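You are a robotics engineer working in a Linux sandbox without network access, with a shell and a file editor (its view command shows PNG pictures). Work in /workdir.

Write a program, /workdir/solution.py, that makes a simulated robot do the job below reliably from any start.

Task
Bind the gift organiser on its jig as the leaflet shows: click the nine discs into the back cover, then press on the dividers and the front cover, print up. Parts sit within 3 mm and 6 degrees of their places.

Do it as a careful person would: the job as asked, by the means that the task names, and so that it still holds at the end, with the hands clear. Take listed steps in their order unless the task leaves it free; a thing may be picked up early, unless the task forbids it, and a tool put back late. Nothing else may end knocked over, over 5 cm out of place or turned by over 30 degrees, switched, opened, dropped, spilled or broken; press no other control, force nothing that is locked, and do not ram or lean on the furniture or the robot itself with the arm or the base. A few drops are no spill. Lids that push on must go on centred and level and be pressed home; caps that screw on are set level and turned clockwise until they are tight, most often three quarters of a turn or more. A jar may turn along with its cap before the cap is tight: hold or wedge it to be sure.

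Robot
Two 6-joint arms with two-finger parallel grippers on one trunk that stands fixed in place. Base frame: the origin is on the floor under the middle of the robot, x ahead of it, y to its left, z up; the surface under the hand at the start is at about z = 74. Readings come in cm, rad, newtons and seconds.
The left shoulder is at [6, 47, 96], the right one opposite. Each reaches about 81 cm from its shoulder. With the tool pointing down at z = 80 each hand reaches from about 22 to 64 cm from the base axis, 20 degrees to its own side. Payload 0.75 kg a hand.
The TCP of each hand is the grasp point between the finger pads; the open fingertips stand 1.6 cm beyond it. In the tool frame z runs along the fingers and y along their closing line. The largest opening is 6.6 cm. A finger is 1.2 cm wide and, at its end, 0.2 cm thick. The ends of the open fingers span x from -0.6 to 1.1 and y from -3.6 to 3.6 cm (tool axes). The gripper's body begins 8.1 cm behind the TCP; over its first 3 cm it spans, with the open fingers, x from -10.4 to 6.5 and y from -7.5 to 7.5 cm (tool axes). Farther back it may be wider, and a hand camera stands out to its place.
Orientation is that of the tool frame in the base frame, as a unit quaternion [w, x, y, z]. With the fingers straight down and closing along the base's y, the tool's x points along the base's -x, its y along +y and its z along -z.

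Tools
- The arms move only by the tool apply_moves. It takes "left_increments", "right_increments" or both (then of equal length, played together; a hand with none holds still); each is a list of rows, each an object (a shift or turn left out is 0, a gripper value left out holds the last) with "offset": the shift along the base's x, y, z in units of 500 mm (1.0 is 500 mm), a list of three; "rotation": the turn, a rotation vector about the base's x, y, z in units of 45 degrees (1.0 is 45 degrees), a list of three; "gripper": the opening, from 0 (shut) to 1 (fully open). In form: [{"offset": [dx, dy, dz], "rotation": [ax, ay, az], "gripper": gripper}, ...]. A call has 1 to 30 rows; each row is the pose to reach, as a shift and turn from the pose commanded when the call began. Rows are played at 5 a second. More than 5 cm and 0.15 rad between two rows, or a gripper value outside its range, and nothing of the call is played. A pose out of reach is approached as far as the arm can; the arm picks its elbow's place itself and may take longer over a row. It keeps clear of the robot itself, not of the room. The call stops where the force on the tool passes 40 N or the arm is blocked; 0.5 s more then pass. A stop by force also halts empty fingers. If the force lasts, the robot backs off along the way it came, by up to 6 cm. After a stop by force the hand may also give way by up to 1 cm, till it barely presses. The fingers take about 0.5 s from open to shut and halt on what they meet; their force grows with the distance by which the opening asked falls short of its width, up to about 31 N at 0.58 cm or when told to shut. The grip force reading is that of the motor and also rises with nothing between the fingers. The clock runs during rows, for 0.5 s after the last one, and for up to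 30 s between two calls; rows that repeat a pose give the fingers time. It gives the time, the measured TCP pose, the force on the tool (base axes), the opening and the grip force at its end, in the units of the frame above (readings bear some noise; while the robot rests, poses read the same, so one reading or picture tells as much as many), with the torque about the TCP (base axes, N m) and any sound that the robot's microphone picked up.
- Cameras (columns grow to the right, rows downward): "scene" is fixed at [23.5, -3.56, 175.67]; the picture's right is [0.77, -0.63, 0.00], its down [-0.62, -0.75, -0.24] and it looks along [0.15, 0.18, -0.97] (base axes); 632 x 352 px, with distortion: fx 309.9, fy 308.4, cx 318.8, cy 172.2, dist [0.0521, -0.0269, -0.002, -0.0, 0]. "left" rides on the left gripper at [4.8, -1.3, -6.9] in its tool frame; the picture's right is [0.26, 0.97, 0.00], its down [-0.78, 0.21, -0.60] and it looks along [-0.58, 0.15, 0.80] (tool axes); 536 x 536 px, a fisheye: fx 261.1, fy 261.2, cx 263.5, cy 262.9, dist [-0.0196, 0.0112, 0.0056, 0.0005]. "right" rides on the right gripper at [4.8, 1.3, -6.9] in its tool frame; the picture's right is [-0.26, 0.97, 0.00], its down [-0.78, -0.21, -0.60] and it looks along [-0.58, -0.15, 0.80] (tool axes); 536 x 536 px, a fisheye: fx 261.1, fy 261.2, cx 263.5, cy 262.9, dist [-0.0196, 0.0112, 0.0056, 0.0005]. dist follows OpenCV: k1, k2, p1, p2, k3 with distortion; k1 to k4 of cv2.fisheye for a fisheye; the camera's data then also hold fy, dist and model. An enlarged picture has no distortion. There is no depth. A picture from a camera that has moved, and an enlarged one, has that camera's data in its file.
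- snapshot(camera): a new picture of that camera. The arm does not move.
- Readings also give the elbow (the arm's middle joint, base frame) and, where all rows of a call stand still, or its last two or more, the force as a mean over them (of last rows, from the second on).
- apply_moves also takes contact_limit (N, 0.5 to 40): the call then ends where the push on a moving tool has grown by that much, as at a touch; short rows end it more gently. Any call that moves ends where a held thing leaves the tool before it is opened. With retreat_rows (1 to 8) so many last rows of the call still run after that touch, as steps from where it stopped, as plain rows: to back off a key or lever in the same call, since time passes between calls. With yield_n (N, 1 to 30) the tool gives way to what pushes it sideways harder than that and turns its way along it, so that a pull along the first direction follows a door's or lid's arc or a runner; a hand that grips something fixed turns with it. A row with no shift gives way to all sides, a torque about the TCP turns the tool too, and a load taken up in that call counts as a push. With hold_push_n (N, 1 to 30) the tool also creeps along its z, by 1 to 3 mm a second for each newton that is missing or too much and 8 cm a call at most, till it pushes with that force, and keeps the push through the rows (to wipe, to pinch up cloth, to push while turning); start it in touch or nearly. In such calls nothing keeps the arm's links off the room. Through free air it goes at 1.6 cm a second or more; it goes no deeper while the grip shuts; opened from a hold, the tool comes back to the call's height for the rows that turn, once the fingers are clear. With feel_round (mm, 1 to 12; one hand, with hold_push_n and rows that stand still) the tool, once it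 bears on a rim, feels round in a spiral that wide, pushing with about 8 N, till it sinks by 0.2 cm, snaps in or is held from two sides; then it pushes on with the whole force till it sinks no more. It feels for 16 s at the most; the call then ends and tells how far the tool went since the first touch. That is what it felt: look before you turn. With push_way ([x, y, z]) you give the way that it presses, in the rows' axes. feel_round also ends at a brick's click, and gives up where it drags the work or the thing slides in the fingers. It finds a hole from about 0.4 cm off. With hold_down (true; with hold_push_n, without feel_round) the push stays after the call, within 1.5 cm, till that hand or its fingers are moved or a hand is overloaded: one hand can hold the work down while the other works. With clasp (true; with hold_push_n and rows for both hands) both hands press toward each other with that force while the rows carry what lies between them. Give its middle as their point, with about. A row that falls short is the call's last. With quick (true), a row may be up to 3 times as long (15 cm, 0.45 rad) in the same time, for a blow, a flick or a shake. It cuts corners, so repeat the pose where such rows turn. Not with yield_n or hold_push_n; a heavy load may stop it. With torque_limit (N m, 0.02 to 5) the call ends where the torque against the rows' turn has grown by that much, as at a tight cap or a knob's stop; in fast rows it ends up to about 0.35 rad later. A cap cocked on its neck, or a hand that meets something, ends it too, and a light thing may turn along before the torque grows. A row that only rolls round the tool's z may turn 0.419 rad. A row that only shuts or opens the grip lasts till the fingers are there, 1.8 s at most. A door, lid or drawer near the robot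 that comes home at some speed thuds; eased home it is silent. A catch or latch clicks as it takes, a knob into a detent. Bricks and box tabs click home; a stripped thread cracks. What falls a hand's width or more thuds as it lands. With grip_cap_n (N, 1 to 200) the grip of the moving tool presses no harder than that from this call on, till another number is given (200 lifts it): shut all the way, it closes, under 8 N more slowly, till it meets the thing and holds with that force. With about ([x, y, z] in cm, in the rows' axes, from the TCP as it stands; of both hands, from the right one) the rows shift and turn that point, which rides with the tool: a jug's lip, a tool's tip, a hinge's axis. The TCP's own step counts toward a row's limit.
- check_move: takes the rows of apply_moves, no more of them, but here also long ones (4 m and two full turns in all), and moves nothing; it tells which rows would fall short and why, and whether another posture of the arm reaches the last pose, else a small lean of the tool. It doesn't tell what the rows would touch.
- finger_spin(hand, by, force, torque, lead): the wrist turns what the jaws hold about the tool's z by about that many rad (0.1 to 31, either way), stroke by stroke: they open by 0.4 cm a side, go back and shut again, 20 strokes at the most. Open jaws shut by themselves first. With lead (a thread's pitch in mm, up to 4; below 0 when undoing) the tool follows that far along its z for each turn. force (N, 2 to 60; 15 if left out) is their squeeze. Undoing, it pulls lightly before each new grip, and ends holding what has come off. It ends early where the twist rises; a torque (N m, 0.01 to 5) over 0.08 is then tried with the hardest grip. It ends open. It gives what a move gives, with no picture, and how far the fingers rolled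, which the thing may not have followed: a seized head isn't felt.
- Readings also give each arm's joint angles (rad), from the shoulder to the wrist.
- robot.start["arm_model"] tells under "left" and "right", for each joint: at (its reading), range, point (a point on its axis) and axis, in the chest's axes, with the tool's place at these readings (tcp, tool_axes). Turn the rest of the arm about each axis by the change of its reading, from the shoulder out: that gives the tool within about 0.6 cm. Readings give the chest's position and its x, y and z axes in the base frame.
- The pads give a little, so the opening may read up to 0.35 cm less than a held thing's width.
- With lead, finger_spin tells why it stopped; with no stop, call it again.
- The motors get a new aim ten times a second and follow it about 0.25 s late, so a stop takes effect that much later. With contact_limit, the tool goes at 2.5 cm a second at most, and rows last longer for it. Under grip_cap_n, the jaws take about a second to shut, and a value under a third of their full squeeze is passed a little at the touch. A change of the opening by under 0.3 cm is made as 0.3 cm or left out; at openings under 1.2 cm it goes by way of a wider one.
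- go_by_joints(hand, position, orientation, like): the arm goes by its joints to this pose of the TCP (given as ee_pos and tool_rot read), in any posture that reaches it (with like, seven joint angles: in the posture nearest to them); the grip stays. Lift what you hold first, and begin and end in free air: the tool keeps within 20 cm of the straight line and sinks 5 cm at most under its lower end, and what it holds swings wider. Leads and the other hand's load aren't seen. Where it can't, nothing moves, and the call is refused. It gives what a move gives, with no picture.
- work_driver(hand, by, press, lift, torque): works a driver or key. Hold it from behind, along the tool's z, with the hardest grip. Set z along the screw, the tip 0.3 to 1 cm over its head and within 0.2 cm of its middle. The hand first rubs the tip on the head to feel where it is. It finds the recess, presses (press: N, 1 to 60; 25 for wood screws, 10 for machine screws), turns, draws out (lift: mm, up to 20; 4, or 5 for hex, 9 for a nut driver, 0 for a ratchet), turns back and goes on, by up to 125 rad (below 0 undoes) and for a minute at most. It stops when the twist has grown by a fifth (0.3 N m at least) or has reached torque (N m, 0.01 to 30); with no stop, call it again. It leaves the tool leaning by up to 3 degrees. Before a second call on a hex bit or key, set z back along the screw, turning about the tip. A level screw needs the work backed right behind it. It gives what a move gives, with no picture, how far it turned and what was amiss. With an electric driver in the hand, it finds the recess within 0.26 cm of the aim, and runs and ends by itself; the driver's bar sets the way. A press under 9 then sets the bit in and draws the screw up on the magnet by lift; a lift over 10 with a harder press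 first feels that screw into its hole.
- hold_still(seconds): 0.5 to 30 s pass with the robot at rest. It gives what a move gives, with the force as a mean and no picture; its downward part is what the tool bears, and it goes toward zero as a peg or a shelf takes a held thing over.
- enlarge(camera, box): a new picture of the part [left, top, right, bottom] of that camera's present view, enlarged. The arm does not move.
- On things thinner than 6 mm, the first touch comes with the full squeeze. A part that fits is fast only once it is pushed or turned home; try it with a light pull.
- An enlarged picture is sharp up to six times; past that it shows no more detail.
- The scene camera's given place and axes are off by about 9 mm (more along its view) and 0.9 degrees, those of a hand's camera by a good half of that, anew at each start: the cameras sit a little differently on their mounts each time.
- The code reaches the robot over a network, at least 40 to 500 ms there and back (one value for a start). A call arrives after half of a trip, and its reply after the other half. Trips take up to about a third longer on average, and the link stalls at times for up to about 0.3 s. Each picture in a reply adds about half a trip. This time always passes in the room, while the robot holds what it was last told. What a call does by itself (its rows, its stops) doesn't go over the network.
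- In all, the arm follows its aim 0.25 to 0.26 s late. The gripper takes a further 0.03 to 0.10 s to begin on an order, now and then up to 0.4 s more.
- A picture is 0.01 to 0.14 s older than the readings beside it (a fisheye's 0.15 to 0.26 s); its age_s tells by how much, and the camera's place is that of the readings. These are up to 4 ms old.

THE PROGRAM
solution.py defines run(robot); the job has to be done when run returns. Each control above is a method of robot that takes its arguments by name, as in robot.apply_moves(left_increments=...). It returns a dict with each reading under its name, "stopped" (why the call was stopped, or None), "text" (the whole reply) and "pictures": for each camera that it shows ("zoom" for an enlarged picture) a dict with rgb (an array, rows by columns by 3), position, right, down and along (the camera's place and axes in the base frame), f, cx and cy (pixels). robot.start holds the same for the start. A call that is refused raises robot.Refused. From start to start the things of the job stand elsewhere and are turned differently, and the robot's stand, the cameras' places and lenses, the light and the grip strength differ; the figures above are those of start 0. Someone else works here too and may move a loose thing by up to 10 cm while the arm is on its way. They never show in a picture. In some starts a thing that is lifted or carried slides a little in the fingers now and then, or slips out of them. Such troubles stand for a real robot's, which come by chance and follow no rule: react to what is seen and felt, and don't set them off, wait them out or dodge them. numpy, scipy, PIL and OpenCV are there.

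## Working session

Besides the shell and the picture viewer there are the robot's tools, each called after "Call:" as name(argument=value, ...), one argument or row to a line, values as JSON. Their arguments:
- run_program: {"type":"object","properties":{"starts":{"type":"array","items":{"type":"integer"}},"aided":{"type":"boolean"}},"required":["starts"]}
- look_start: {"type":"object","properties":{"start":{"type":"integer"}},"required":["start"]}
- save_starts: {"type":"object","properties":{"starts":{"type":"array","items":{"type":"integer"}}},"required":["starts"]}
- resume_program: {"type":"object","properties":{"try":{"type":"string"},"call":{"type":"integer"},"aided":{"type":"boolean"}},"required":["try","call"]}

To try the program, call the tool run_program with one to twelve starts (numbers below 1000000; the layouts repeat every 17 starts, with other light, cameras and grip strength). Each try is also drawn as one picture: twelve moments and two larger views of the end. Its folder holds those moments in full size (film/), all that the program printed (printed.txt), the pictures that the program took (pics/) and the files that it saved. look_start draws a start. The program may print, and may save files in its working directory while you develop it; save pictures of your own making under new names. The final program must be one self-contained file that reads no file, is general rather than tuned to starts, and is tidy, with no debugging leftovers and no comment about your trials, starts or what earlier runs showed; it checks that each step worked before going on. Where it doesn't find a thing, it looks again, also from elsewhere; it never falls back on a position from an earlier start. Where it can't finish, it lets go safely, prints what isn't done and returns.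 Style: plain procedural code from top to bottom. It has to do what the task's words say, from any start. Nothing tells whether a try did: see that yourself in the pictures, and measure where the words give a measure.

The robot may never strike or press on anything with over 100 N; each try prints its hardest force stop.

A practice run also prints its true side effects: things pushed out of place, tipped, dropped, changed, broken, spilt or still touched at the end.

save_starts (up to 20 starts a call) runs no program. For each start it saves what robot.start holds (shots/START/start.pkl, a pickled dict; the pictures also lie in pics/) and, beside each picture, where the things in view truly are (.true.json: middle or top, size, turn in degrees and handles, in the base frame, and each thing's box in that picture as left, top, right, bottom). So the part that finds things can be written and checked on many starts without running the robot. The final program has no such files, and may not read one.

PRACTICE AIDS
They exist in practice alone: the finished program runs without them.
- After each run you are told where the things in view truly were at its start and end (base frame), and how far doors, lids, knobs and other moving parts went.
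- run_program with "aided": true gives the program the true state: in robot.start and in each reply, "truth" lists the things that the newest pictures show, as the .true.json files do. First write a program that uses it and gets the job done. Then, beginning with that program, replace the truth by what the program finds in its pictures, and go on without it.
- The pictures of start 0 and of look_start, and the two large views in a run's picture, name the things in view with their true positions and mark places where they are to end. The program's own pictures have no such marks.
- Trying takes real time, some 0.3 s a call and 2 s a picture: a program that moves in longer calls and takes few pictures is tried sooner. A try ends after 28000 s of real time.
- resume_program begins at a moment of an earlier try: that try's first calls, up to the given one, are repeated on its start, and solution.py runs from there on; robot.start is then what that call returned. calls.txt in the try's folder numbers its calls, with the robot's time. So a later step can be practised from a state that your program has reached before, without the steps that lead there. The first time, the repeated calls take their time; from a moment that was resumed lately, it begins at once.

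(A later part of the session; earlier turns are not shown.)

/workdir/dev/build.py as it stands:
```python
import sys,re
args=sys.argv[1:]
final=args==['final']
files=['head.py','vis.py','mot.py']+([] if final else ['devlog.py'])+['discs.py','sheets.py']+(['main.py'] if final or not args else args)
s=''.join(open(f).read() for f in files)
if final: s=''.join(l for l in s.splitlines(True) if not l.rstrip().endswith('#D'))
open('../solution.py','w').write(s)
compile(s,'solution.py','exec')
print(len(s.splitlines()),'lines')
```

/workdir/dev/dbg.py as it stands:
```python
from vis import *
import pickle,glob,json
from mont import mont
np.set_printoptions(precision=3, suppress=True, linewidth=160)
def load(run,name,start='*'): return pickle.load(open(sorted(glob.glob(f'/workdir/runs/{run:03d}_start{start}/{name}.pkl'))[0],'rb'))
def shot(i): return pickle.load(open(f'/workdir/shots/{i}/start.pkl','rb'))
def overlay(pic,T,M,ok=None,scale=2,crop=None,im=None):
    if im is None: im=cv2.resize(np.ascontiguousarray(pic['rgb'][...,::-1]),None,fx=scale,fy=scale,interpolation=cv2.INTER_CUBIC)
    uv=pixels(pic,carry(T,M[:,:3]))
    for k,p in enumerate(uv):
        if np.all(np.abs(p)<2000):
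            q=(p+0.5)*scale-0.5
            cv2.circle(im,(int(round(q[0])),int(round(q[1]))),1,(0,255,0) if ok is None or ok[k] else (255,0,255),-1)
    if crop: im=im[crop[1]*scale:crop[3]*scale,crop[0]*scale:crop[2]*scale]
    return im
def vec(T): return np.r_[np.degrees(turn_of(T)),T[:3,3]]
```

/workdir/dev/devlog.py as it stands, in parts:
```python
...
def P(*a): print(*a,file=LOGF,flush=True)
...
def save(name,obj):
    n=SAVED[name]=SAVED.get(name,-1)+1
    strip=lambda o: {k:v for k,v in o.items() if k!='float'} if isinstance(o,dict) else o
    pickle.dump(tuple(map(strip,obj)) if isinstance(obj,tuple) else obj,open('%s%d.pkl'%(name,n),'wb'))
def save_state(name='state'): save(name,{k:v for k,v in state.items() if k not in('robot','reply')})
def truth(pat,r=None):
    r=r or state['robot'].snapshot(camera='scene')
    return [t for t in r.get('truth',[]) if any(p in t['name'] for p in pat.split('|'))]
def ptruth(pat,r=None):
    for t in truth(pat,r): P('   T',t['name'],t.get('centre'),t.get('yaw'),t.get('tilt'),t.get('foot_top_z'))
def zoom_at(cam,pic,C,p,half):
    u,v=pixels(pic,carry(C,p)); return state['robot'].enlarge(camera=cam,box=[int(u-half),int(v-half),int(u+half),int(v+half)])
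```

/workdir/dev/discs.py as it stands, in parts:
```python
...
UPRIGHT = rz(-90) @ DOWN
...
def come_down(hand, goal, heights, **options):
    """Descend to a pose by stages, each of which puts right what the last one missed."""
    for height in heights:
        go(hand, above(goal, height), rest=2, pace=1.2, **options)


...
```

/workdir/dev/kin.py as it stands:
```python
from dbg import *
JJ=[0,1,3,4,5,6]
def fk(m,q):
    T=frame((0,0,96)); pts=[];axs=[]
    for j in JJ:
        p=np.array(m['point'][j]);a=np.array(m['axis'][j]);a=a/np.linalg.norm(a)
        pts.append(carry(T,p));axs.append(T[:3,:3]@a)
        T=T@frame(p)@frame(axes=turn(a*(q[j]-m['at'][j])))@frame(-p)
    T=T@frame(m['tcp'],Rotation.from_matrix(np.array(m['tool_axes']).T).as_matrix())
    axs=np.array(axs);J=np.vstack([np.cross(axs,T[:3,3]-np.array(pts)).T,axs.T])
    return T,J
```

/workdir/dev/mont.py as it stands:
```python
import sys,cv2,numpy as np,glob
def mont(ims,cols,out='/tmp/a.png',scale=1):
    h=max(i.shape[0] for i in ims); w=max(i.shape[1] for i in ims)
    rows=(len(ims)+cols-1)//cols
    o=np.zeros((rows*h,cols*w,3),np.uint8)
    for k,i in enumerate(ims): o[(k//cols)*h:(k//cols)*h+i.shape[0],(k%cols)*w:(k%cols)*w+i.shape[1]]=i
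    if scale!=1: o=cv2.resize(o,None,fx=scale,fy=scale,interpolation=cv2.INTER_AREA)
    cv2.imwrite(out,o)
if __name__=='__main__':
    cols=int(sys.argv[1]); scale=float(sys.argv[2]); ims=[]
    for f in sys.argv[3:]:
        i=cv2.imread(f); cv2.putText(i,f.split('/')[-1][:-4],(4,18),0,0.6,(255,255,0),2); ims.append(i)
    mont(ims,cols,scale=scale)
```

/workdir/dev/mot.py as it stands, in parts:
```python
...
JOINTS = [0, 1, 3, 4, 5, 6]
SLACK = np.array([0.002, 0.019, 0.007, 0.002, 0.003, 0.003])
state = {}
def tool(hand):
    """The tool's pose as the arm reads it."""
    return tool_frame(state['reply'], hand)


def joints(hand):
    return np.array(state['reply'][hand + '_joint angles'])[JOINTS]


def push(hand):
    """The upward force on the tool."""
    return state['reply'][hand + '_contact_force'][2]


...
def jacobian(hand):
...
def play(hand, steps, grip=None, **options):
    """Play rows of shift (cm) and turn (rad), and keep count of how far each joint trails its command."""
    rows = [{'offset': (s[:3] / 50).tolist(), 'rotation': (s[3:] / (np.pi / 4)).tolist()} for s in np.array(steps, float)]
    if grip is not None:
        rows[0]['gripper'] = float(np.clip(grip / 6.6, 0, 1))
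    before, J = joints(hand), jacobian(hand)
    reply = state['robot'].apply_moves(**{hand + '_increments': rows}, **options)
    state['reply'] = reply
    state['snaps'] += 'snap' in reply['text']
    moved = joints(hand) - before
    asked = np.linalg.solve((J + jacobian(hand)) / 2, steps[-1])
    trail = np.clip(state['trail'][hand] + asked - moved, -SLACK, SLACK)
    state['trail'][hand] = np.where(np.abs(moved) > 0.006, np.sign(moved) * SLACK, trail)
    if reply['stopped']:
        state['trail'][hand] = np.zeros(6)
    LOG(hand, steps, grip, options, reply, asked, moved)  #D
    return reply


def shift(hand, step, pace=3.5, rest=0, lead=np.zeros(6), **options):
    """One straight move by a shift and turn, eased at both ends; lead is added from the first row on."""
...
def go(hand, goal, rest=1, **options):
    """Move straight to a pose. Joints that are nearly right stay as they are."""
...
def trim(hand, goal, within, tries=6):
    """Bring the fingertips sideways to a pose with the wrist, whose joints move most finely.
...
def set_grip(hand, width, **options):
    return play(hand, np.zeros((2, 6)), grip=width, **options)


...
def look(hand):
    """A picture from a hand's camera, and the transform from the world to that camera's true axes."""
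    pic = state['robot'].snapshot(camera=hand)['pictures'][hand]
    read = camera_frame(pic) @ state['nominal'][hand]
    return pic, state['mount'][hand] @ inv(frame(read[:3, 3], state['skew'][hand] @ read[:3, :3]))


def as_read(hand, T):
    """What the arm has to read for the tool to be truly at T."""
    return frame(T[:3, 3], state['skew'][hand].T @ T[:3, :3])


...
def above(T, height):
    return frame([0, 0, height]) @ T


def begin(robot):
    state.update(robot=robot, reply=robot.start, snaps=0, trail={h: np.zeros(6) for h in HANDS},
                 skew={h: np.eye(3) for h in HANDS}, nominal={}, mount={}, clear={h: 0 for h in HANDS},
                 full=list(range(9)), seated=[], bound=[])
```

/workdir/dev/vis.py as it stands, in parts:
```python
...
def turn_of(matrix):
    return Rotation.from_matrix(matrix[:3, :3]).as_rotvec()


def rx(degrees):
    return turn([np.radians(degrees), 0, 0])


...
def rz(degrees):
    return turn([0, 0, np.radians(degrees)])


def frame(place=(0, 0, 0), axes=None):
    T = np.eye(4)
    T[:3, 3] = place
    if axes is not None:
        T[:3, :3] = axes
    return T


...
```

```bash
cd /workdir/dev; cat > t.py <<'E'
from kin import *
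for st in (8,3):
    L,am=load(9,'calls',st); m=am['left']; L=[l for l in L if l[0]=='left']
    for seg in (L[:71],L[71:]):
        Q=[];A=[];TAU=[]
        for h,steps,r in seg:
            q=np.array(r['left_joint angles']); T,J=fk(m,q)
            Q.append(q[JJ]); A.append(np.linalg.solve(J,steps[-1]))
            TAU.append(-(J[:3].T@np.array(r['left_contact_force'])/100+J[3:].T@np.array(r['left_moment'])))
        Q=np.array(Q); A=np.array(A); A[0]=0; lag=(np.cumsum(A,0)-Q+Q[0])*1e3; TAU=np.array(TAU); dq=np.diff(Q,axis=0)
        print('start',st,T[:3,3])
        for j in range(6):
            a,b=np.polyfit(TAU[:,j],lag[:,j],1); res=lag[:,j]-a*TAU[:,j]-b
            up=TAU[1:,j][dq[:,j]>.0025]; dn=TAU[1:,j][dq[:,j]<-.0025]
            print('  %d mrad/Nm %.1f resid %.1f lag sd %.1f | tau up %.2f+-%.2f dn %.2f+-%.2f'%(j,a,res.std(),lag[:,j].std(),up.mean(),up.std(),dn.mean(),dn.std()))
E
python3 t.py
```

```text
start 8 [32.64  18.276 84.877]
  0 mrad/Nm 5.4 resid 2.1 lag sd 2.5 | tau up 0.31+-0.11 dn -0.15+-0.16
  1 mrad/Nm 5.8 resid 10.4 lag sd 12.9 | tau up -0.09+-1.16 dn -2.81+-0.16
  2 mrad/Nm 1.9 resid 3.1 lag sd 5.6 | tau up 2.35+-0.82 dn -3.07+-0.92
  3 mrad/Nm 1.8 resid 2.6 lag sd 2.6 | tau up 0.07+-0.13 dn -0.10+-0.11
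  4 mrad/Nm 0.3 resid 4.5 lag sd 4.6 | tau up 0.14+-1.48 dn -0.09+-1.28
  5 mrad/Nm 35.0 resid 4.1 lag sd 4.4 | tau up 0.04+-0.03 dn -0.03+-0.03
start 8 [48.062 18.975 84.366]
  0 mrad/Nm 1.9 resid 2.5 lag sd 2.6 | tau up 0.29+-0.23 dn -0.16+-0.18
  1 mrad/Nm 2.1 resid 11.7 lag sd 12.1 | tau up 0.68+-1.18 dn 0.49+-0.16
  2 mrad/Nm 1.6 resid 3.9 lag sd 6.1 | tau up 2.64+-1.26 dn -2.59+-1.91
  3 mrad/Nm 8.7 resid 2.7 lag sd 3.0 | tau up 0.10+-0.12 dn -0.03+-0.11
  4 mrad/Nm 0.3 resid 4.4 lag sd 4.5 | tau up -0.06+-1.91 dn 0.09+-1.89
  5 mrad/Nm 29.7 resid 3.6 lag sd 3.8 | tau up 0.03+-0.03 dn -0.02+-0.03
start 3 [32.483 18.264 84.95 ]
  0 mrad/Nm 2.4 resid 2.3 lag sd 2.4 | tau up 0.23+-0.21 dn -0.21+-0.23
  1 mrad/Nm 6.1 resid 10.6 lag sd 13.6 | tau up 0.60+-1.16 dn -2.82+-0.58
  2 mrad/Nm 1.9 resid 3.5 lag sd 5.9 | tau up 2.52+-0.91 dn -2.95+-0.99
  3 mrad/Nm 7.1 resid 2.3 lag sd 2.4 | tau up 0.02+-0.11 dn -0.06+-0.15
  4 mrad/Nm 0.1 resid 4.1 lag sd 4.1 | tau up -0.11+-1.66 dn -0.29+-1.34
  5 mrad/Nm 39.8 resid 3.2 lag sd 3.6 | tau up 0.01+-0.04 dn -0.02+-0.04
start 3 [47.843 19.02  84.531]
  0 mrad/Nm 4.0 resid 2.2 lag sd 2.5 | tau up 0.08+-0.22 dn -0.35+-0.18
  1 mrad/Nm 2.1 resid 12.3 lag sd 12.7 | tau up 0.57+-1.56 dn -0.06+-0.04
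  2 mrad/Nm 1.5 resid 5.7 lag sd 7.2 | tau up 2.72+-1.10 dn -3.66+-0.89
  3 mrad/Nm 9.2 resid 2.7 lag sd 2.9 | tau up 0.08+-0.09 dn -0.11+-0.07
  4 mrad/Nm 0.5 resid 4.3 lag sd 4.4 | tau up 0.06+-1.79 dn -0.22+-1.92
  5 mrad/Nm 39.0 resid 3.7 lag sd 3.9 | tau up 0.02+-0.03 dn -0.02+-0.04
```

```bash
cd /workdir/dev
python3 - <<'E'
s=open('mot.py').read()
a=s.index("    moved = joints(hand) - before"); b=s.index("    if reply['stopped']:")
s=s[:a]+'''    moved = joints(hand) - before
    early, late = np.linalg.solve(J, steps[-1]), np.linalg.solve(jacobian(hand), steps[-1])
    trail = np.where(np.abs(moved) > 0.006, np.sign(moved) * SLACK, state['trail'][hand] + (early + late) / 2 - moved)
    turned_back = (early * late < 0) & (np.abs(late - early) > 4 * SLACK)
    way_back = np.sign(late) * late ** 2 / np.maximum(2 * np.abs(late - early), 1e-6)
    state['trail'][hand] = np.clip(np.where(turned_back, np.sign(early) * SLACK + way_back, trail), -SLACK, SLACK)
'''+s[b:]
s=s.replace("reply, asked, moved)","reply, (early + late) / 2, moved)").replace("[0.002, 0.019, 0.007, 0.002, 0.003, 0.003]","[0.001, 0.017, 0.005, 0.001, 0.002, 0.0015]")
open('mot.py','w').write(s)
E
cat > t.py <<'E'
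from kin import *
m=shot(8)['arm_model']['right']; print(m['range'])
DOWN=np.diag([-1.,1,-1])
def ik(G,q):
    q=np.array(q,float)
    for i in range(200):
        T,J=fk(m,q); e=np.r_[G[:3,3]-T[:3,3],20*turn_of(G[:3,:3]@T[:3,:3].T)]; J=J*np.r_[1,1,1,20,20,20][:,None]
        d=np.linalg.solve(J.T@J+np.eye(6),J.T@e); q[JJ]+=d*min(1,.2/np.abs(d).max().clip(1e-9))
    return q[JJ],np.linalg.norm(e)
q0=[.8,.3,0,1.2,0,1.5,.8]
def grip(a,x,y): return frame([x,y,0],rz(-a)@rx(90)@DOWN)
for a,gx in ((30,-7),(45,-8)):
    G=grip(a,gx,-16.5); print('lean',a)
    for name,T in [('sorter near',frame([37,-27,75.2],rz(12)@rx(-90))),('sorter far',frame([52,-12,75.2],rz(-9)@rx(-90))),('lift far',frame([52,-12,96],rz(-9)@rx(-90))),('lift left',frame([44,-6,96],rz(14)@rx(-90)))]+[('jig %d %d th%d'%(x,y,th),frame([x,y,z],rx(-th))) for x,y in((39.4,17.7),(49.4,17.7),(44.4,22.7),(49.4,22.7)) for th,z in ((60,77),(45,77),(70,90))]:
        q,e=ik(T@G,q0); print('  ',name,q.round(2),round(e,2))
E
python3 t.py
```

```text
[[-3.05433, 3.05433], [-1.81514, 1.22173], [0.0, 0.0], [0.03491, 3.10669], [-3.05433, 3.05433], [-1.8326, 2.19911], [-3.05433, 3.05433]]
lean 30
   sorter near [ 0.85 -0.28  2.47 -0.57  0.59  1.06] 0.0
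   sorter far [ 0.91  0.5   1.43 -0.54  1.01  1.31] 0.0
   lift far [ 0.91  0.49  0.73 -0.45  1.64  0.97] 0.0
   lift left [ 1.04  0.26  1.1  -0.37  1.41  0.79] 0.0
   jig 39 17 th60 [ 1.24  0.63  1.3  -0.58  0.65  1.75] 0.0
   jig 39 17 th45 [ 1.19  0.52  1.7  -1.44  0.24  2.73] 0.0
   jig 39 17 th70 [ 1.27  0.99  0.11 -0.4   1.55  1.27] 0.62
   jig 49 17 th60 [ 1.07  0.78  1.02 -0.37  0.69  1.42] 0.0
   jig 49 17 th45 [ 1.    0.65  1.46 -0.62  0.15  1.78] 0.0
   jig 49 17 th70 [ 1.11  1.03  0.07 -0.31  1.44  1.13] 3.21
   jig 44 22 th60 [ 1.19  0.9   0.79 -0.42  0.83  1.52] 0.0
   jig 44 22 th45 [ 1.13  0.71  1.35 -0.81  0.27  2.05] 0.0
   jig 44 22 th70 [ 1.21  1.08  0.01 -0.36  1.4   1.22] 4.74
   jig 49 22 th60 [ 1.11  1.06  0.49 -0.32  0.94  1.35] 0.0
   jig 49 22 th45 [ 1.05  0.79  1.2  -0.48  0.28  1.66] 0.0
   jig 49 22 th70 [ 1.14  1.1   0.01 -0.33  1.33  1.16] 6.02
lean 45
   sorter near [ 1.02 -0.32  2.65 -1.23  0.58  1.81] 0.0
   sorter far [ 1.01  0.47  1.59 -0.92  0.95  1.68] 0.0
   lift far [ 1.01  0.34  1.08 -0.72  1.4   1.18] 0.0
   lift left [ 1.14  0.11  1.41 -0.65  1.15  1.02] 0.0
   jig 39 17 th60 [ 1.35  0.67  1.32 -1.05  0.78  2.21] 0.0
   jig 39 17 th45 [ 1.31  0.58  1.68 -1.64  0.59  3.01] 0.0
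   jig 39 17 th70 [ 1.37  0.83  0.5  -0.72  1.35  1.5 ] 0.0
   jig 49 17 th60 [ 1.16  0.78  1.12 -0.92  0.69  1.95] 0.0
   jig 49 17 th45 [ 1.11  0.67  1.5  -1.63  0.42  2.85] 0.0
   jig 49 17 th70 [ 1.2   1.05  0.11 -0.61  1.37  1.26] 1.6
   jig 44 22 th60 [ 1.28  0.91  0.86 -0.87  0.86  1.92] 0.0
   jig 44 22 th45 [ 1.24  0.75  1.35 -1.42  0.54  2.7 ] 0.0
   jig 44 22 th70 [ 1.3   1.05  0.13 -0.65  1.35  1.35] 3.89
   jig 49 22 th60 [ 1.2   1.01  0.67 -0.77  0.86  1.75] 0.0
   jig 49 22 th45 [ 1.15  0.81  1.23 -1.34  0.47  2.55] 0.0
   jig 49 22 th70 [ 1.22  1.11  0.04 -0.61  1.3   1.27] 4.87
```

```bash
cd /workdir/dev; tail -2 ../runs/012_start8/calls.txt; cat > res.py <<'E'
def restore(robot,path):
    begin(robot); s=pickle.load(open(path,'rb')); state.update(s)
    robot.start['arm_model']=pickle.load(open('/workdir/shots/8/start.pkl','rb'))['arm_model']
    state['reply']=robot.hold_still(seconds=0.5)
E
cat > e6.py <<'E'
def sheet_truth(name):
    t=truth(name)[0]; P('   T',t)
    return t
def shots(tag):
    r=state['robot'].snapshot(camera='left'); ptruth('green',r)
def run(robot):
    restore(robot,'/workdir/runs/012_start8/state0.pkl')
    J=state['jig']
    go('left',as_read('left',J@frame([0,11,11],rx(-25)@UPRIGHT)),grip=6.6)
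    t=sheet_truth('green')
    S=frame(np.array(t['centre'])-[0,0,9.5],rz(t['yaw']-90)@rx(-90))
    G=frame([-8,-16.7,0],rz(-45)@rx(90)@DOWN)
    h='right'
    go(h,above(S@G,16),rest=2); pic,C=look(h); save('sorter',(pic,C,S))
    go(h,above(S@G,8),grip=2.0,rest=2); pic,C=look(h); save('sorter',(pic,C,S))
    come_down(h,S@G,(6.5,5)); trim(h,above(S@G,5),(.2,.15)); pic,C=look(h); save('sorter',(pic,C,S))
    come_down(h,S@G,(2,0)); pic,C=look(h); save('sorter',(pic,C,S))
    set_grip(h,0)
    go(h,above(S@G,3),pace=1); go(h,above(S@G,21.5)); pic,C=look(h); save('sorter',(pic,C,S)); sheet_truth('green')
    R=rx(-58)@G[:3,:3]
    go(h,frame(tool(h)[:3,3],R))
    go(h,frame([J[0,3]-8,-7,112],R))
    Jt=frame([39.4,17.75,76.57])
    for z in (7,4):
        go(h,Jt@frame([0,-.45,z],rx(-58))@G,rest=2)
        pic,C=look('left'); save('over',(pic,C@J)); sheet_truth('green')
    zoom_at('left',pic,C,J[:3,3]+[-8,0,3],70)
    save_state(); robot.snapshot(camera='right')
E
python3 build.py res.py e6.py
```

```text
257 396.0 s apply_moves
258 398.5 s apply_moves
711 lines
```

Call:
resume_program(
  try="012_start8",
  call=258,
  aided=true,
)

```text
start 8: the program ran to its end; ended at 435 s after 28 calls; force stops 0; side effects: pl budget is still touched; pl budget does not stay where it was left; picture: runs/013_start8/film.png
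truly, at the start (base frame, cm): gold binding disc middle [31.9, 38.4, 76.3], turned -85.0 degrees; gold binding disc middle [32.3, 33.2, 76.3], turned -85.0 degrees; gold binding disc middle [32.7, 28.0, 76.3], turned -85.0 degrees; gold binding disc middle [38.8, 39.0, 76.3], turned -85.0 degrees; gold binding disc middle [39.3, 33.8, 76.3], turned -85.0 degrees; gold binding disc middle [39.7, 28.6, 76.3], turned -85.0 degrees; gold binding disc middle [45.8, 39.5, 76.3], turned -85.0 degrees; gold binding disc middle [46.2, 34.4, 76.3], turned -85.0 degrees; gold binding disc middle [46.7, 29.2, 76.3], turned -85.0 degrees; green budget divider middle [39.4, -19.9, 84.7], turned 90.0 degrees; yellow gifts divider middle [39.4, -10.9, 84.7], turned 90.0 degrees; pink cards divider middle [39.4, -22.9, 84.7], turned 90.0 degrees; purple party divider middle [39.4, -13.9, 84.7], turned 90.0 degrees; blue menu divider middle [39.4, -16.9, 84.7], turned 90.0 degrees; floral front cover middle [39.4, -26.0, 84.7], turned -90.0 degrees; red check back cover middle [39.4, 7.8, 76.7], turned -90.0 degrees
truly, at the end (base frame, cm): gold binding disc middle [44.5, 17.8, 77.2], turned -90.0 degrees; gold binding disc middle [36.9, 17.8, 77.2], turned -90.0 degrees; gold binding disc middle [29.2, 17.8, 77.2], turned -90.0 degrees; gold binding disc middle [47.0, 17.8, 77.2], turned -90.0 degrees; gold binding disc middle [39.4, 17.8, 77.2], turned -90.0 degrees; gold binding disc middle [31.8, 17.8, 77.2], turned -89.0 degrees; gold binding disc middle [49.6, 17.8, 77.2], turned -90.0 degrees; gold binding disc middle [41.9, 17.8, 77.2], turned -90.0 degrees; gold binding disc middle [34.3, 17.8, 77.2], turned -90.0 degrees; green budget divider middle [39.0, 12.8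, 88.1], turned -89.0 degrees; yellow gifts divider middle [39.5, -10.9, 84.7], turned -93.0 degrees; pink cards divider middle [39.4, -22.9, 84.7], turned -90.0 degrees; purple party divider middle [39.4, -13.9, 84.7], turned -82.0 degrees; blue menu divider middle [39.4, -16.8, 84.7], turned 90.0 degrees; floral front cover middle [39.4, -25.9, 84.7], turned -88.0 degrees; disc holder middle [39.8, 33.8, 74.8], turned -86.0 degrees
```

```bash
cd /workdir/dev; cut -c1-190 ../runs/013_start8/log.txt; cd ../runs/013_start8/pics; ls *png | tr '\n' ' '; python3 ../../../dev/mont.py 4 0.9 $(ls *png | grep -v -E '^000|scene')
```

```text
   401.8 l [ -0.98   4.   -13.3 ] 6 g6.6  p [39.41 29.07 89.32] F [1.3, -1.5, 4.5] w 6.58 0.2 
   T {'name': 'green budget divider', 'centre': [39.4, -19.9, 84.7], 'size': [19.0, 23.5, 0.2], 'yaw': 90.0, 'tilt': 91, 'foot_top_z': [75.2, 94.2]}
   405.4 r [-0.72 18.3  -4.04] 11   p [ 31.32 -20.01 107.96] F [0.3, -0.2, 5.1] w 6.61 0.0 
   407.8 r [ 0.04  0.15 -8.06] 5 g2.0  p [ 31.29 -19.84  99.99] F [-1.5, 0.3, 4.6] w 2.03 0.0 
   410.1 r [ 0.16 -0.11 -1.59] 5   p [ 31.48 -19.85  98.38] F [-2.0, 0.3, 3.5] w 2.03 0.0 
   411.7 r [-0.02 -0.1  -1.48] 4   p [ 31.49 -19.83  97.02] F [1.1, 1.3, 5.4] w 2.03 0.0 
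   414.1 r [-0.03 -0.12 -3.12] 5   p [ 31.42 -20.03  93.98] F [0.4, 1.9, 5.3] w 2.03 0.0 
   415.9 r [-0.07  0.18 -2.08] 5   p [ 31.57 -19.77  92.35] F [-2.5, 0.3, 13.2] w 1.94 0.1 
   418.0 r [0. 0. 0.] 2 g0.0  p [ 31.49 -19.77  92.11] F [-1.6, 0.1, 9.3] w 0.03 30.7 
   419.9 r [0.11 0.22 4.07] 5   p [ 31.33 -19.92  94.09] F [-0.6, -0.5, -10.5] w 0.03 31.6 
   422.1 r [ 0.11 -0.01 19.31] 7   p [ 31.8  -19.24 113.61] F [0.9, -1.8, -7.9] w 0.03 31.1 
   T {'name': 'green budget divider', 'centre': [39.5, -19.3, 106.1], 'size': [19.0, 23.5, 0.2], 'yaw': -74.0, 'tilt': 88, 'foot_top_z': [96.5, 115.8]}
   425.3 r [ 0.02 -0.1  -0.32] 7   p [ 31.79 -19.28 113.89] F [3.9, 10.8, 6.4] w 0.03 30.4 
   427.4 r [ 0.16 12.88 -2.74] 6   p [ 31.94  -7.01 111.21] F [-2.2, -12.1, -6.1] w 0.03 31.1 
   430.0 r [ -0.55  15.53 -13.45] 9   p [31.34  8.25 97.72] F [-3.3, -16.3, -0.9] w 0.03 30.9 
   T {'name': 'green budget divider', 'centre': [39.2, 12.2, 91.2], 'size': [19.0, 23.5, 0.2], 'yaw': -89.0, 'tilt': 57, 'foot_top_z': [82.9, 99.4]}
   432.7 r [-0.08  0.1  -3.37] 4   p [31.23  8.76 94.77] F [0.6, 5.0, 4.8] w 0.03 30.6 
   T {'name': 'green budget divider', 'centre': [39.0, 12.8, 88.2], 'size': [19.0, 23.5, 0.2], 'yaw': -89.0, 'tilt': 57, 'foot_top_z': [80.0, 96.4]}
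303_scene.png 305_right.png 307_right.png 310_right.png 313_right.png 317_right.png 318_scene.png 322_left.png 323_scene.png 325_left.png 326_scene.png 327_zoom.png 328_right.png 
```

View /tmp/a.png

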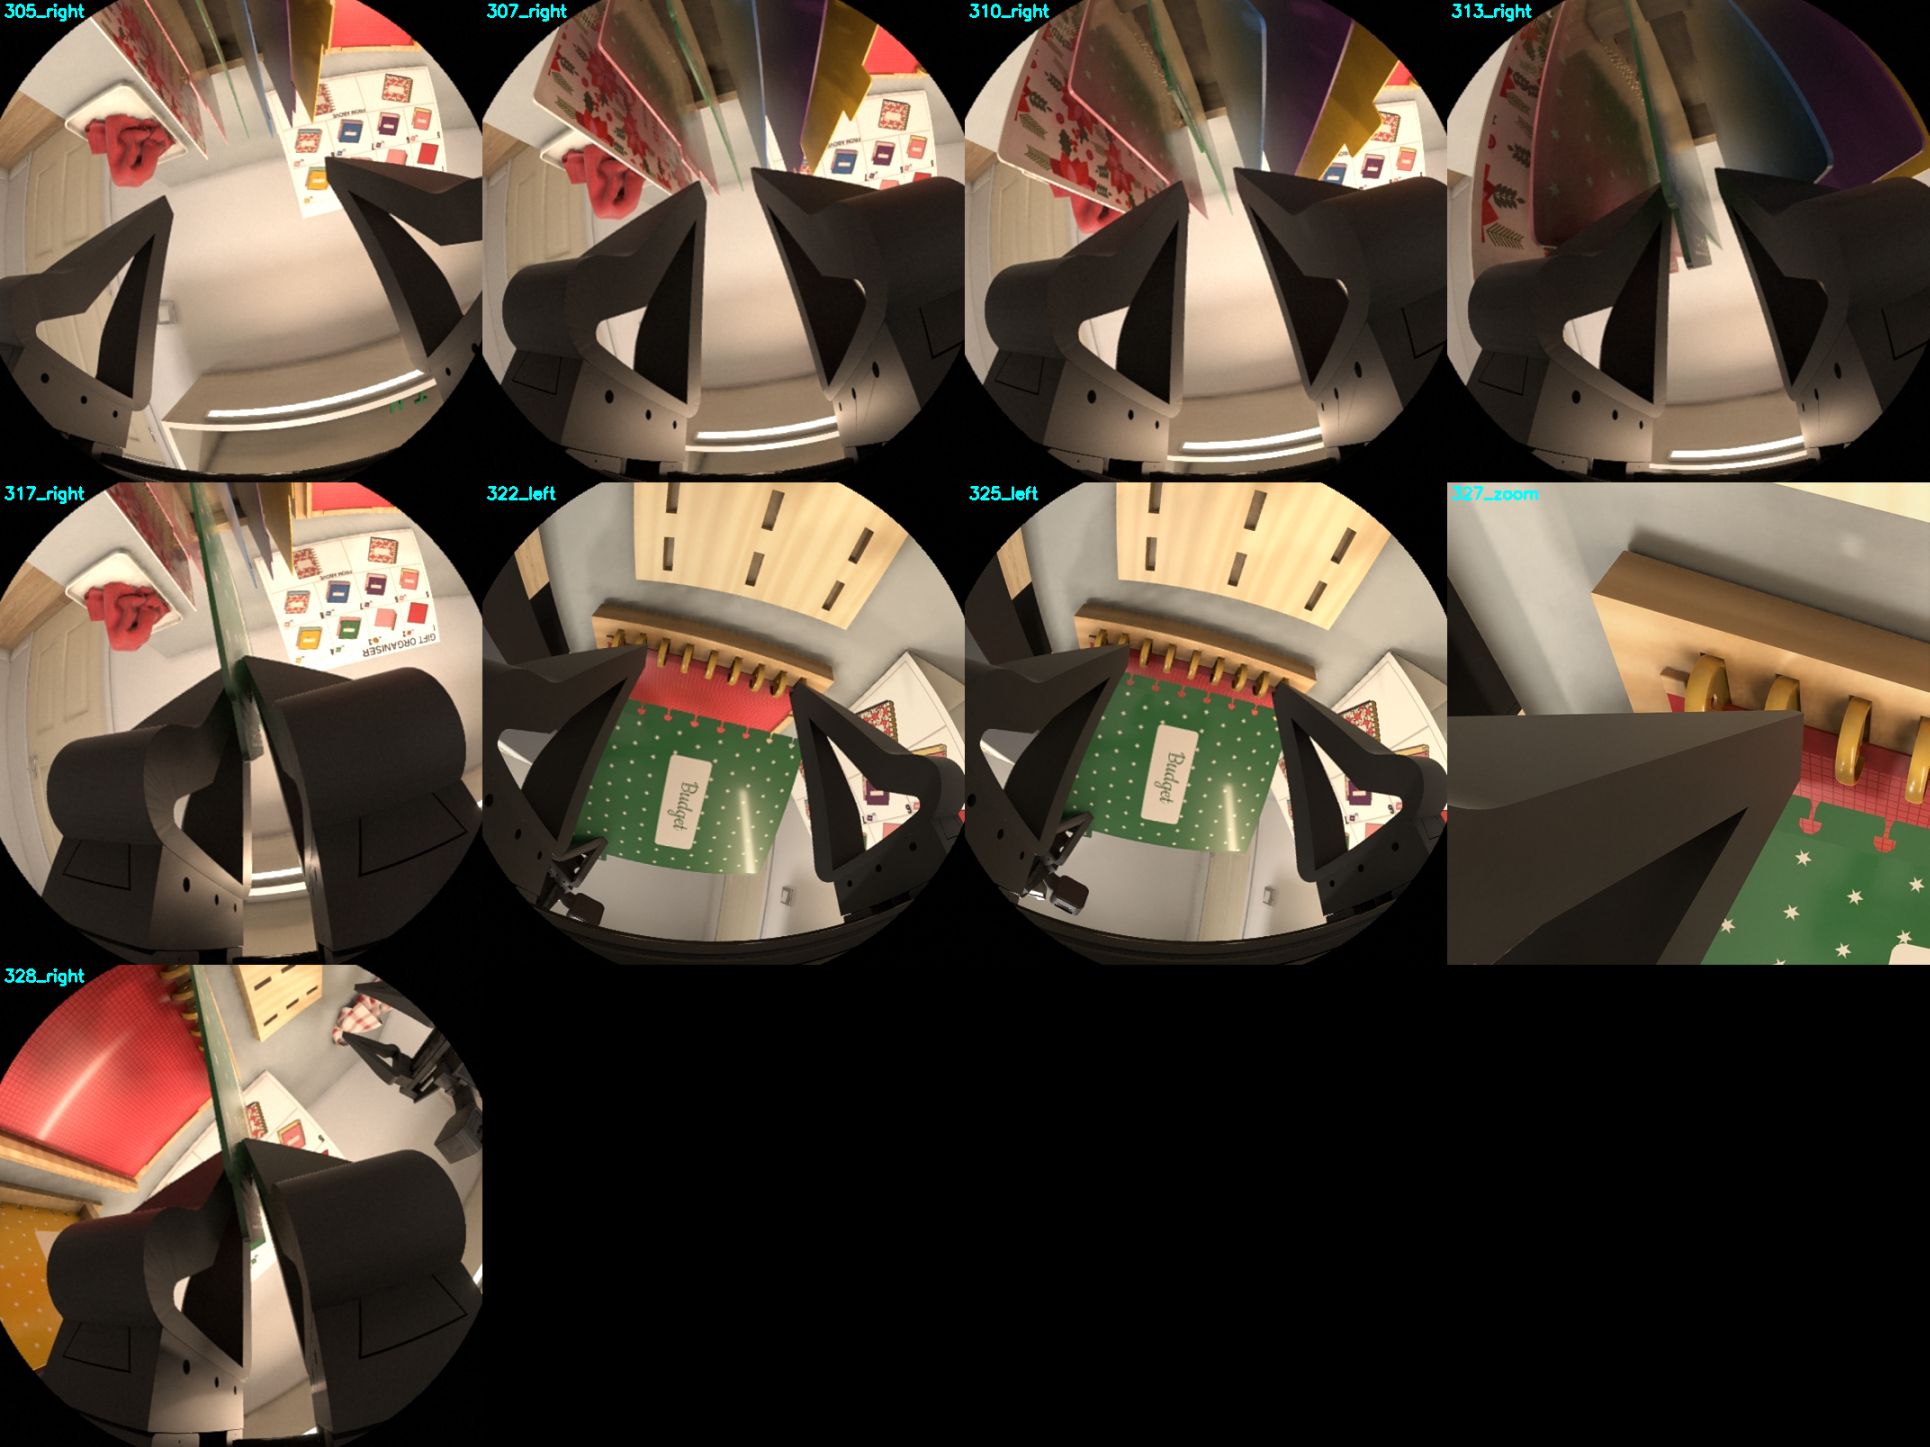

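```bash
cd /workdir/dev; tail -1 ../runs/013_start8/calls.txt; cat > e7.py <<'E'
def run(robot):
    restore(robot,'/workdir/runs/013_start8/state0.pkl')
    J=state['jig']; h='right'
    go('left',as_read('left',J@frame([0,9,13],rx(-45)@UPRIGHT)),grip=6.6,rest=2)
    def see(z=True):
        pic,C=look('left'); save('over',(pic,C@J)); r=zoom_at('left',pic,C,J[:3,3]+[0,-1,2],75); ptruth('green',r)
    see()
    T0=tool(h)
    for dx in (0,.4):
        T=frame([dx,-.6,0])@T0
        for z in (-.5,-1.2,-1.8,-2.4,-3,-3.6):
            go(h,above(T,z),rest=2)
            if dx: trim(h,above(T,z),(.1,.1),2)
            if push(h)>11: break
        see()
        if not dx: go(h,above(T,1)); go(h,frame([.4,0,0])@above(T,.3))
    save_state()
E
python3 build.py res.py e7.py
```

```text
286 434.6 s snapshot
700 lines
```

Call:
resume_program(
  try="013_start8",
  call=286,
  aided=true,
)

```text
start 8: the program ran to its end; ended at 478 s after 32 calls; force stops 0; side effects: pl budget is still touched; picture: runs/014_start8/film.png
truly, at the start (base frame, cm): gold binding disc middle [31.9, 38.4, 76.3], turned -85.0 degrees; gold binding disc middle [32.3, 33.2, 76.3], turned -85.0 degrees; gold binding disc middle [32.7, 28.0, 76.3], turned -85.0 degrees; gold binding disc middle [38.8, 39.0, 76.3], turned -85.0 degrees; gold binding disc middle [39.3, 33.8, 76.3], turned -85.0 degrees; gold binding disc middle [39.7, 28.6, 76.3], turned -85.0 degrees; gold binding disc middle [45.8, 39.5, 76.3], turned -85.0 degrees; gold binding disc middle [46.2, 34.4, 76.3], turned -85.0 degrees; gold binding disc middle [46.7, 29.2, 76.3], turned -85.0 degrees; green budget divider middle [39.4, -19.9, 84.7], turned 90.0 degrees; yellow gifts divider middle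 [39.4, -10.9, 84.7], turned 90.0 degrees; pink cards divider middle [39.4, -22.9, 84.7], turned 90.0 degrees; purple party divider middle [39.4, -13.9, 84.7], turned 90.0 degrees; blue menu divider middle [39.4, -16.9, 84.7], turned 90.0 degrees; floral front cover middle [39.4, -26.0, 84.7], turned -90.0 degrees; red check back cover middle [39.4, 7.8, 76.7], turned -90.0 degrees
truly, at the end (base frame, cm): gold binding disc middle [44.5, 17.9, 77.2], turned -90.0 degrees; gold binding disc middle [36.9, 17.9, 77.2], turned -90.0 degrees; gold binding disc middle [29.3, 17.9, 77.2], turned -90.0 degrees; gold binding disc middle [47.1, 17.9, 77.2], turned -90.0 degrees; gold binding disc middle [39.4, 17.9, 77.2], turned -90.0 degrees; gold binding disc middle [31.8, 17.9, 77.2], turned -89.0 degrees; gold binding disc middle [49.6, 17.9, 77.2], turned -90.0 degrees; gold binding disc middle [42.0, 17.9, 77.2], turned -90.0 degrees; gold binding disc middle [34.4, 17.9, 77.2], turned -90.0 degrees; green budget divider middle [39.5, 12.3, 85.4], turned -90.0 degrees; yellow gifts divider middle [39.5, -10.9, 84.7], turned -93.0 degrees; pink cards divider middle [39.4, -22.9, 84.7], turned -90.0 degrees; purple party divider middle [39.4, -13.9, 84.7], turned -82.0 degrees; blue menu divider middle [39.4, -16.8, 84.7], turned 90.0 degrees; floral front cover middle [39.4, -25.9, 84.7], turned -88.0 degrees; red check back cover middle [39.4, 7.9, 77.1], turned -90.0 degrees
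```

```bash
cd /workdir/dev; cut -c1-190 ../runs/014_start8/log.txt; cd ../runs/014_start8/pics;  python3 ../../../dev/mont.py 3 1.2 $(ls *left.png | grep -v -E '^000|scene') $(ls *zoom.png)
```

```text
   438.3 l [ 0.34 -2.31  0.74] 7 g6.6  p [39.78 26.62 89.82] F [-0.5, -1.0, 2.6] w 6.58 0.0 
   T green budget divider [39.0, 12.7, 88.0] -88.0 57 [79.7, 96.2]
   441.0 r [ 0.12 -0.6   1.54] 4   p [31.18  8.19 93.86] F [3.6, 18.4, -3.1] w 0.03 30.8 
   442.6 r [-0.03 -0.16 -2.54] 4   p [31.2   7.92 93.29] F [0.6, 8.7, 2.9] w 0.03 31.1 
   444.2 r [-0.09  0.2  -0.56] 4   p [31.23  7.95 93.25] F [-2.6, -9.2, 3.1] w 0.03 31.0 
   445.8 r [-0.06  0.15 -1.11] 4   p [31.39  8.09 92.26] F [-0.6, -3.0, 4.1] w 0.03 31.0 
   447.3 r [-0.22  0.01 -0.72] 3   p [31.34  8.16 91.78] F [0.8, 3.5, 7.9] w 0.03 31.3 
   448.7 r [-0.2  -0.08 -0.88] 3   p [31.41  8.1  91.66] F [1.8, 4.6, 10.0] w 0.03 30.8 
   T green budget divider [39.3, 12.1, 85.3] -90.0 55 [77.4, 93.3]
   451.3 r [-0.12  0.32  6.26] 4   p [30.58  8.26 93.73] F [0.9, -2.1, -7.8] w 0.03 30.7 
   452.8 r [ 1.03 -0.37  0.76] 3   p [31.58  8.18 95.  ] F [3.0, 19.4, -2.8] w 0.03 31.4 
   454.6 r [-0.1  -0.12 -3.  ] 4   p [31.56  8.01 94.59] F [1.4, 2.5, 4.5] w 0.03 31.5 
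   456.0 r [-0.22 -0.05 -0.29] 3   p [31.35  7.94 94.11] F [0.2, -1.8, 3.4] w 0.03 31.4 
   457.7 r [ 0.23  0.16 -0.93] 4   p [31.41  8.03 93.07] F [-2.1, -8.8, 2.9] w 0.03 31.1 
   459.1 r [0.14 0.06 0.2 ] 3   p [31.52  8.26 93.27] F [-0.8, 1.6, 3.2] w 0.03 31.0 
   460.5 r [ 0.11 -0.18  0.02] 3   p [31.6   8.23 93.31] F [1.4, 4.6, 2.9] w 0.03 31.0 
   462.2 r [ 0.02 -0.2  -0.72] 4   p [31.76  8.05 93.03] F [-0.1, 5.4, 5.4] w 0.03 31.4 
   463.6 r [-0.2   0.02 -0.23] 3   p [31.8   7.96 92.95] F [-0.9, -0.7, 6.2] w 0.03 30.9 
   465.0 r [-0.19  0.11 -0.16] 3   p [31.94  7.79 92.75] F [1.3, 0.4, 7.6] w 0.03 31.1 
   466.6 r [-0.37  0.27 -0.66] 4   p [31.83  8.09 92.95] F [1.2, -0.6, 8.8] w 0.03 30.9 
   468.0 r [-0.29  0.06 -0.81] 3   p [31.35  8.26 92.23] F [0.1, 4.0, 2.8] w 0.06 31.6 
   469.5 r [ 0.13 -0.24 -0.  ] 3   p [31.14  8.14 91.77] F [0.1, -2.2, 7.3] w 0.06 31.8 
   471.1 r [ 0.37 -0.04 -0.6 ] 4   p [31.3   8.18 91.66] F [-1.5, -1.5, 10.1] w 0.06 32.5 
   472.6 r [ 0.13 -0.2   0.01] 3   p [31.45  8.04 91.6 ] F [0.1, 2.4, 9.8] w 0.06 31.9 
   474.2 r [ 0.09  0.12 -0.88] 4   p [31.54  8.24 91.65] F [-5.2, -3.5, 17.0] w 0.06 31.9 
   475.8 r [ 0.06 -0.17 -0.68] 4   p [31.58  8.16 91.58] F [-7.9, -10.3, 20.1] w 0.06 31.5 
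   477.3 r [-0.01 -0.04 -0.55] 3   p [31.6   8.13 91.54] F [-9.4, -14.8, 23.1] w 0.06 31.2 
   T green budget divider [39.5, 12.3, 85.4] -90.0 54 [77.6, 93.1]
```

View /tmp/a.png

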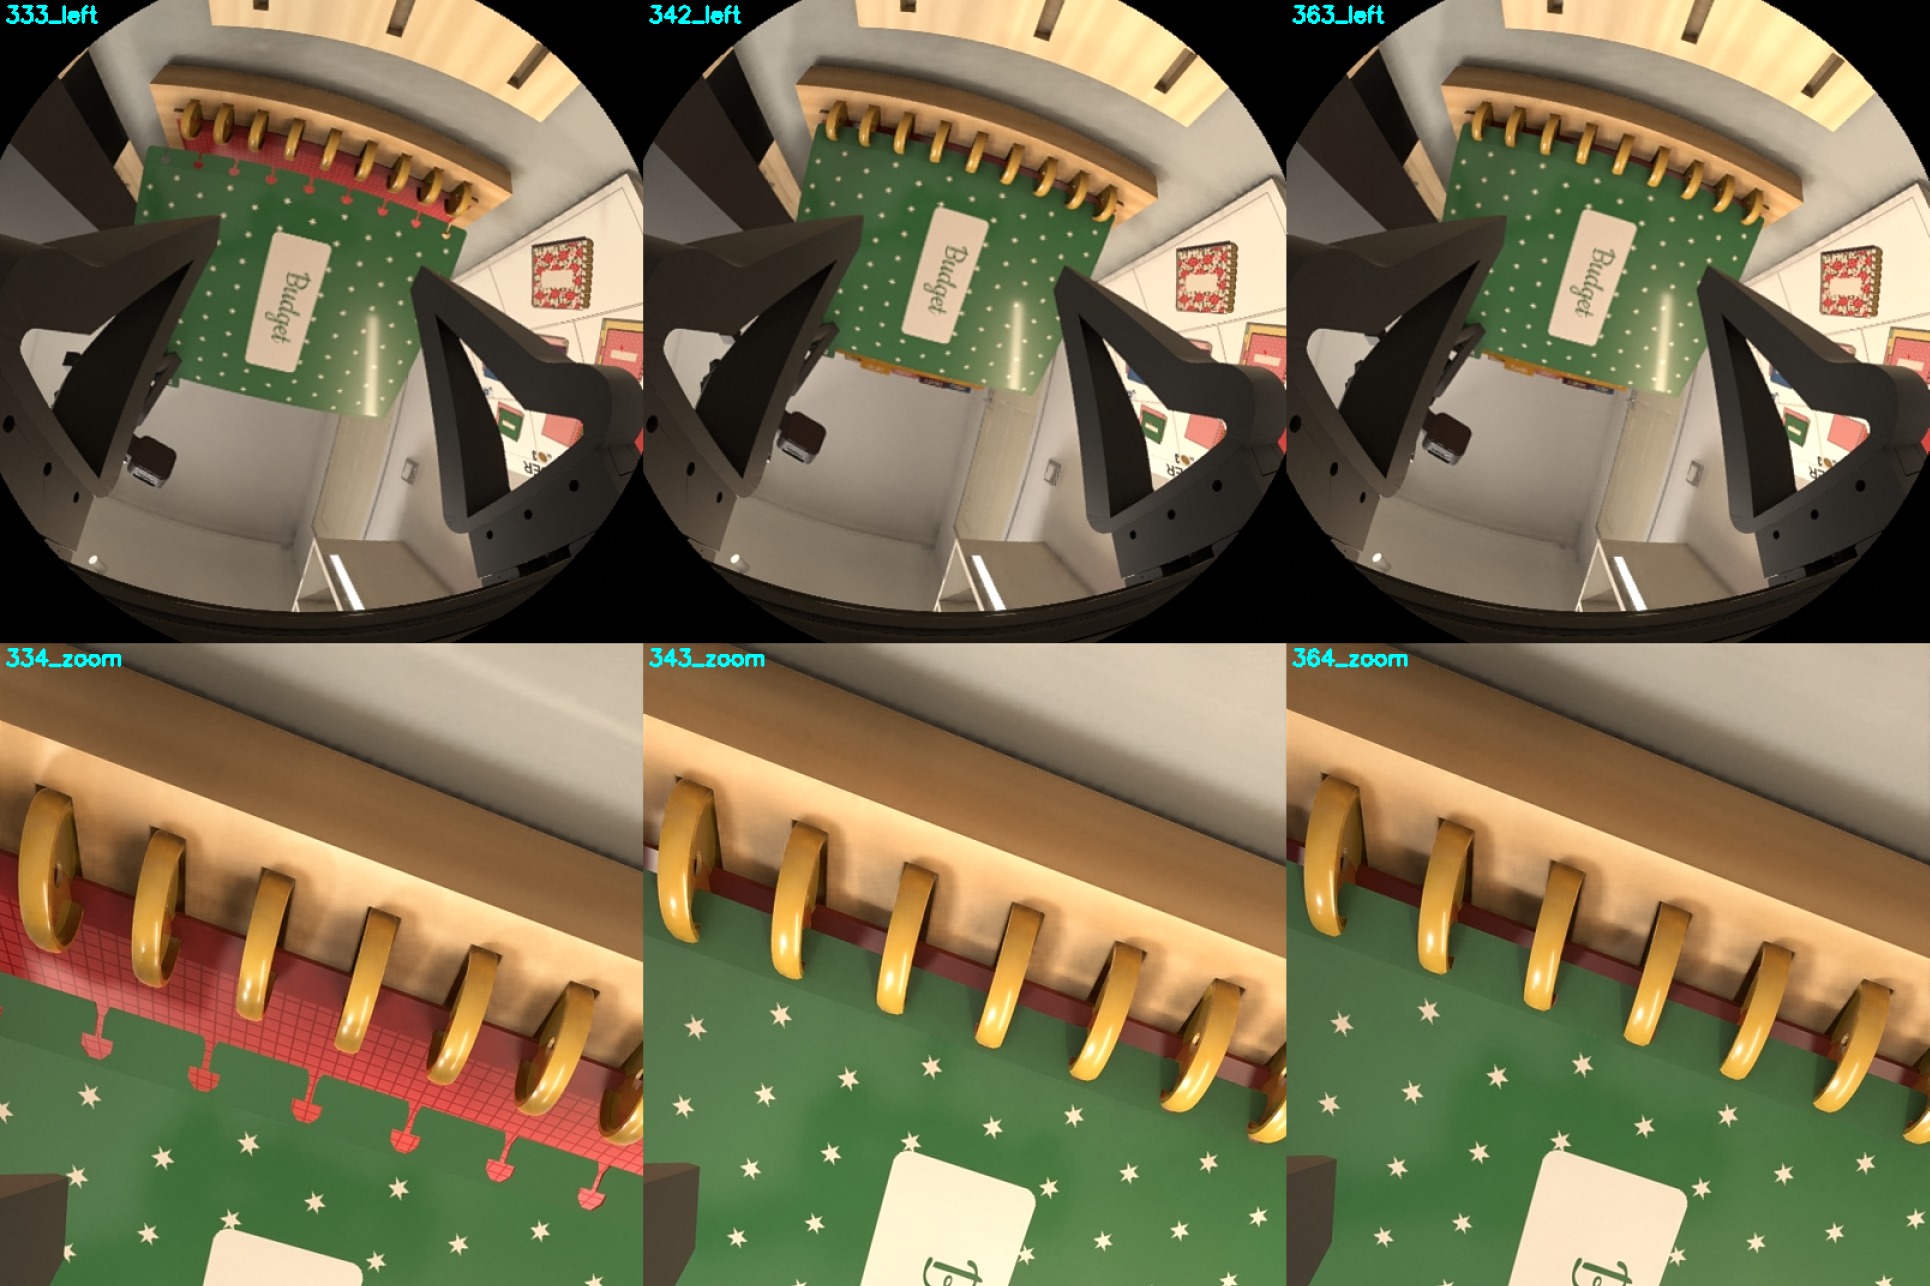

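```bash
cd /workdir/dev; grep -n "" ../runs/014_start8/calls.txt | sed -n 286,300p | tr '\n' ';'
cat > e8.py <<'E'
def run(robot):
    restore(robot,'/workdir/runs/013_start8/state0.pkl')
    J=state['jig']; h='right'
    def see():
        pic,C=look('left'); save('over',(pic,C@J)); r=zoom_at('left',pic,C,J[:3,3]+[0,-1,2],75); ptruth('green|back',r)
    T0=tool(h)
    w=3.5
    set_grip(h,1.2)
    r0=17.15; th0=56
    pivot=T0[:3,3]-r0*np.array([0,-np.cos(np.radians(th0)),np.sin(np.radians(th0))])
    def at(th,r):
        return frame(pivot+r*np.array([0,-np.cos(np.radians(th)),np.sin(np.radians(th))])+T0[:3,1]*w/2,T0[:3,:3])
    go(h,at(50,r0),grip=w,pace=.8); see()
    for th,r in ((40,r0+.2),(30,r0+.4),(20,r0+.6),(10,r0+.8)):
        go(h,at(th,r),pace=.8); ptruth('green|back')
    see()
    go(h,frame(-T0[:3,2]*2+[0,-1,-.5])@at(10,r0+.8),pace=.4); ptruth('green|back')
    go(h,frame(-T0[:3,2]*8)@at(10,r0+.8),pace=1.5); see()
    go(h,frame([30,-25,108],T0[:3,:3]))
    save_state()
    h='left'
    for x in (0,-7.6,7.6):
        goal=as_read(h,J@frame([x,-2.8,.32+1.75],UPRIGHT))
        go(h,above(goal,5),grip=0); come_down(h,goal,(2.5,1))
        for i in range(12):
            shift(h,[0,0,-.35],pace=.2,rest=2)
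            if push(h)>28: break
        ptruth('green|back')
        go(h,above(goal,5))
    go(h,as_read(h,J@frame([0,9,13],rx(-45)@UPRIGHT)),grip=6.6); see()
E
python3 build.py res.py e8.py
```

```text
286:286 434.6 s snapshot;287:287 436.1 s hold_still;288:288 438.3 s apply_moves;289:289 438.6 s snapshot;290:290 439.1 s enlarge;291:291 441.0 s apply_moves;292:292 442.6 s apply_moves;293:293 444.2 s apply_moves;294:294 445.8 s apply_moves;295:295 447.3 s apply_moves;296:296 448.7 s apply_moves;297:297 449.0 s snapshot;298:298 449.5 s enlarge;299:299 451.3 s apply_moves;300:300 452.8 s apply_moves;713 lines
```

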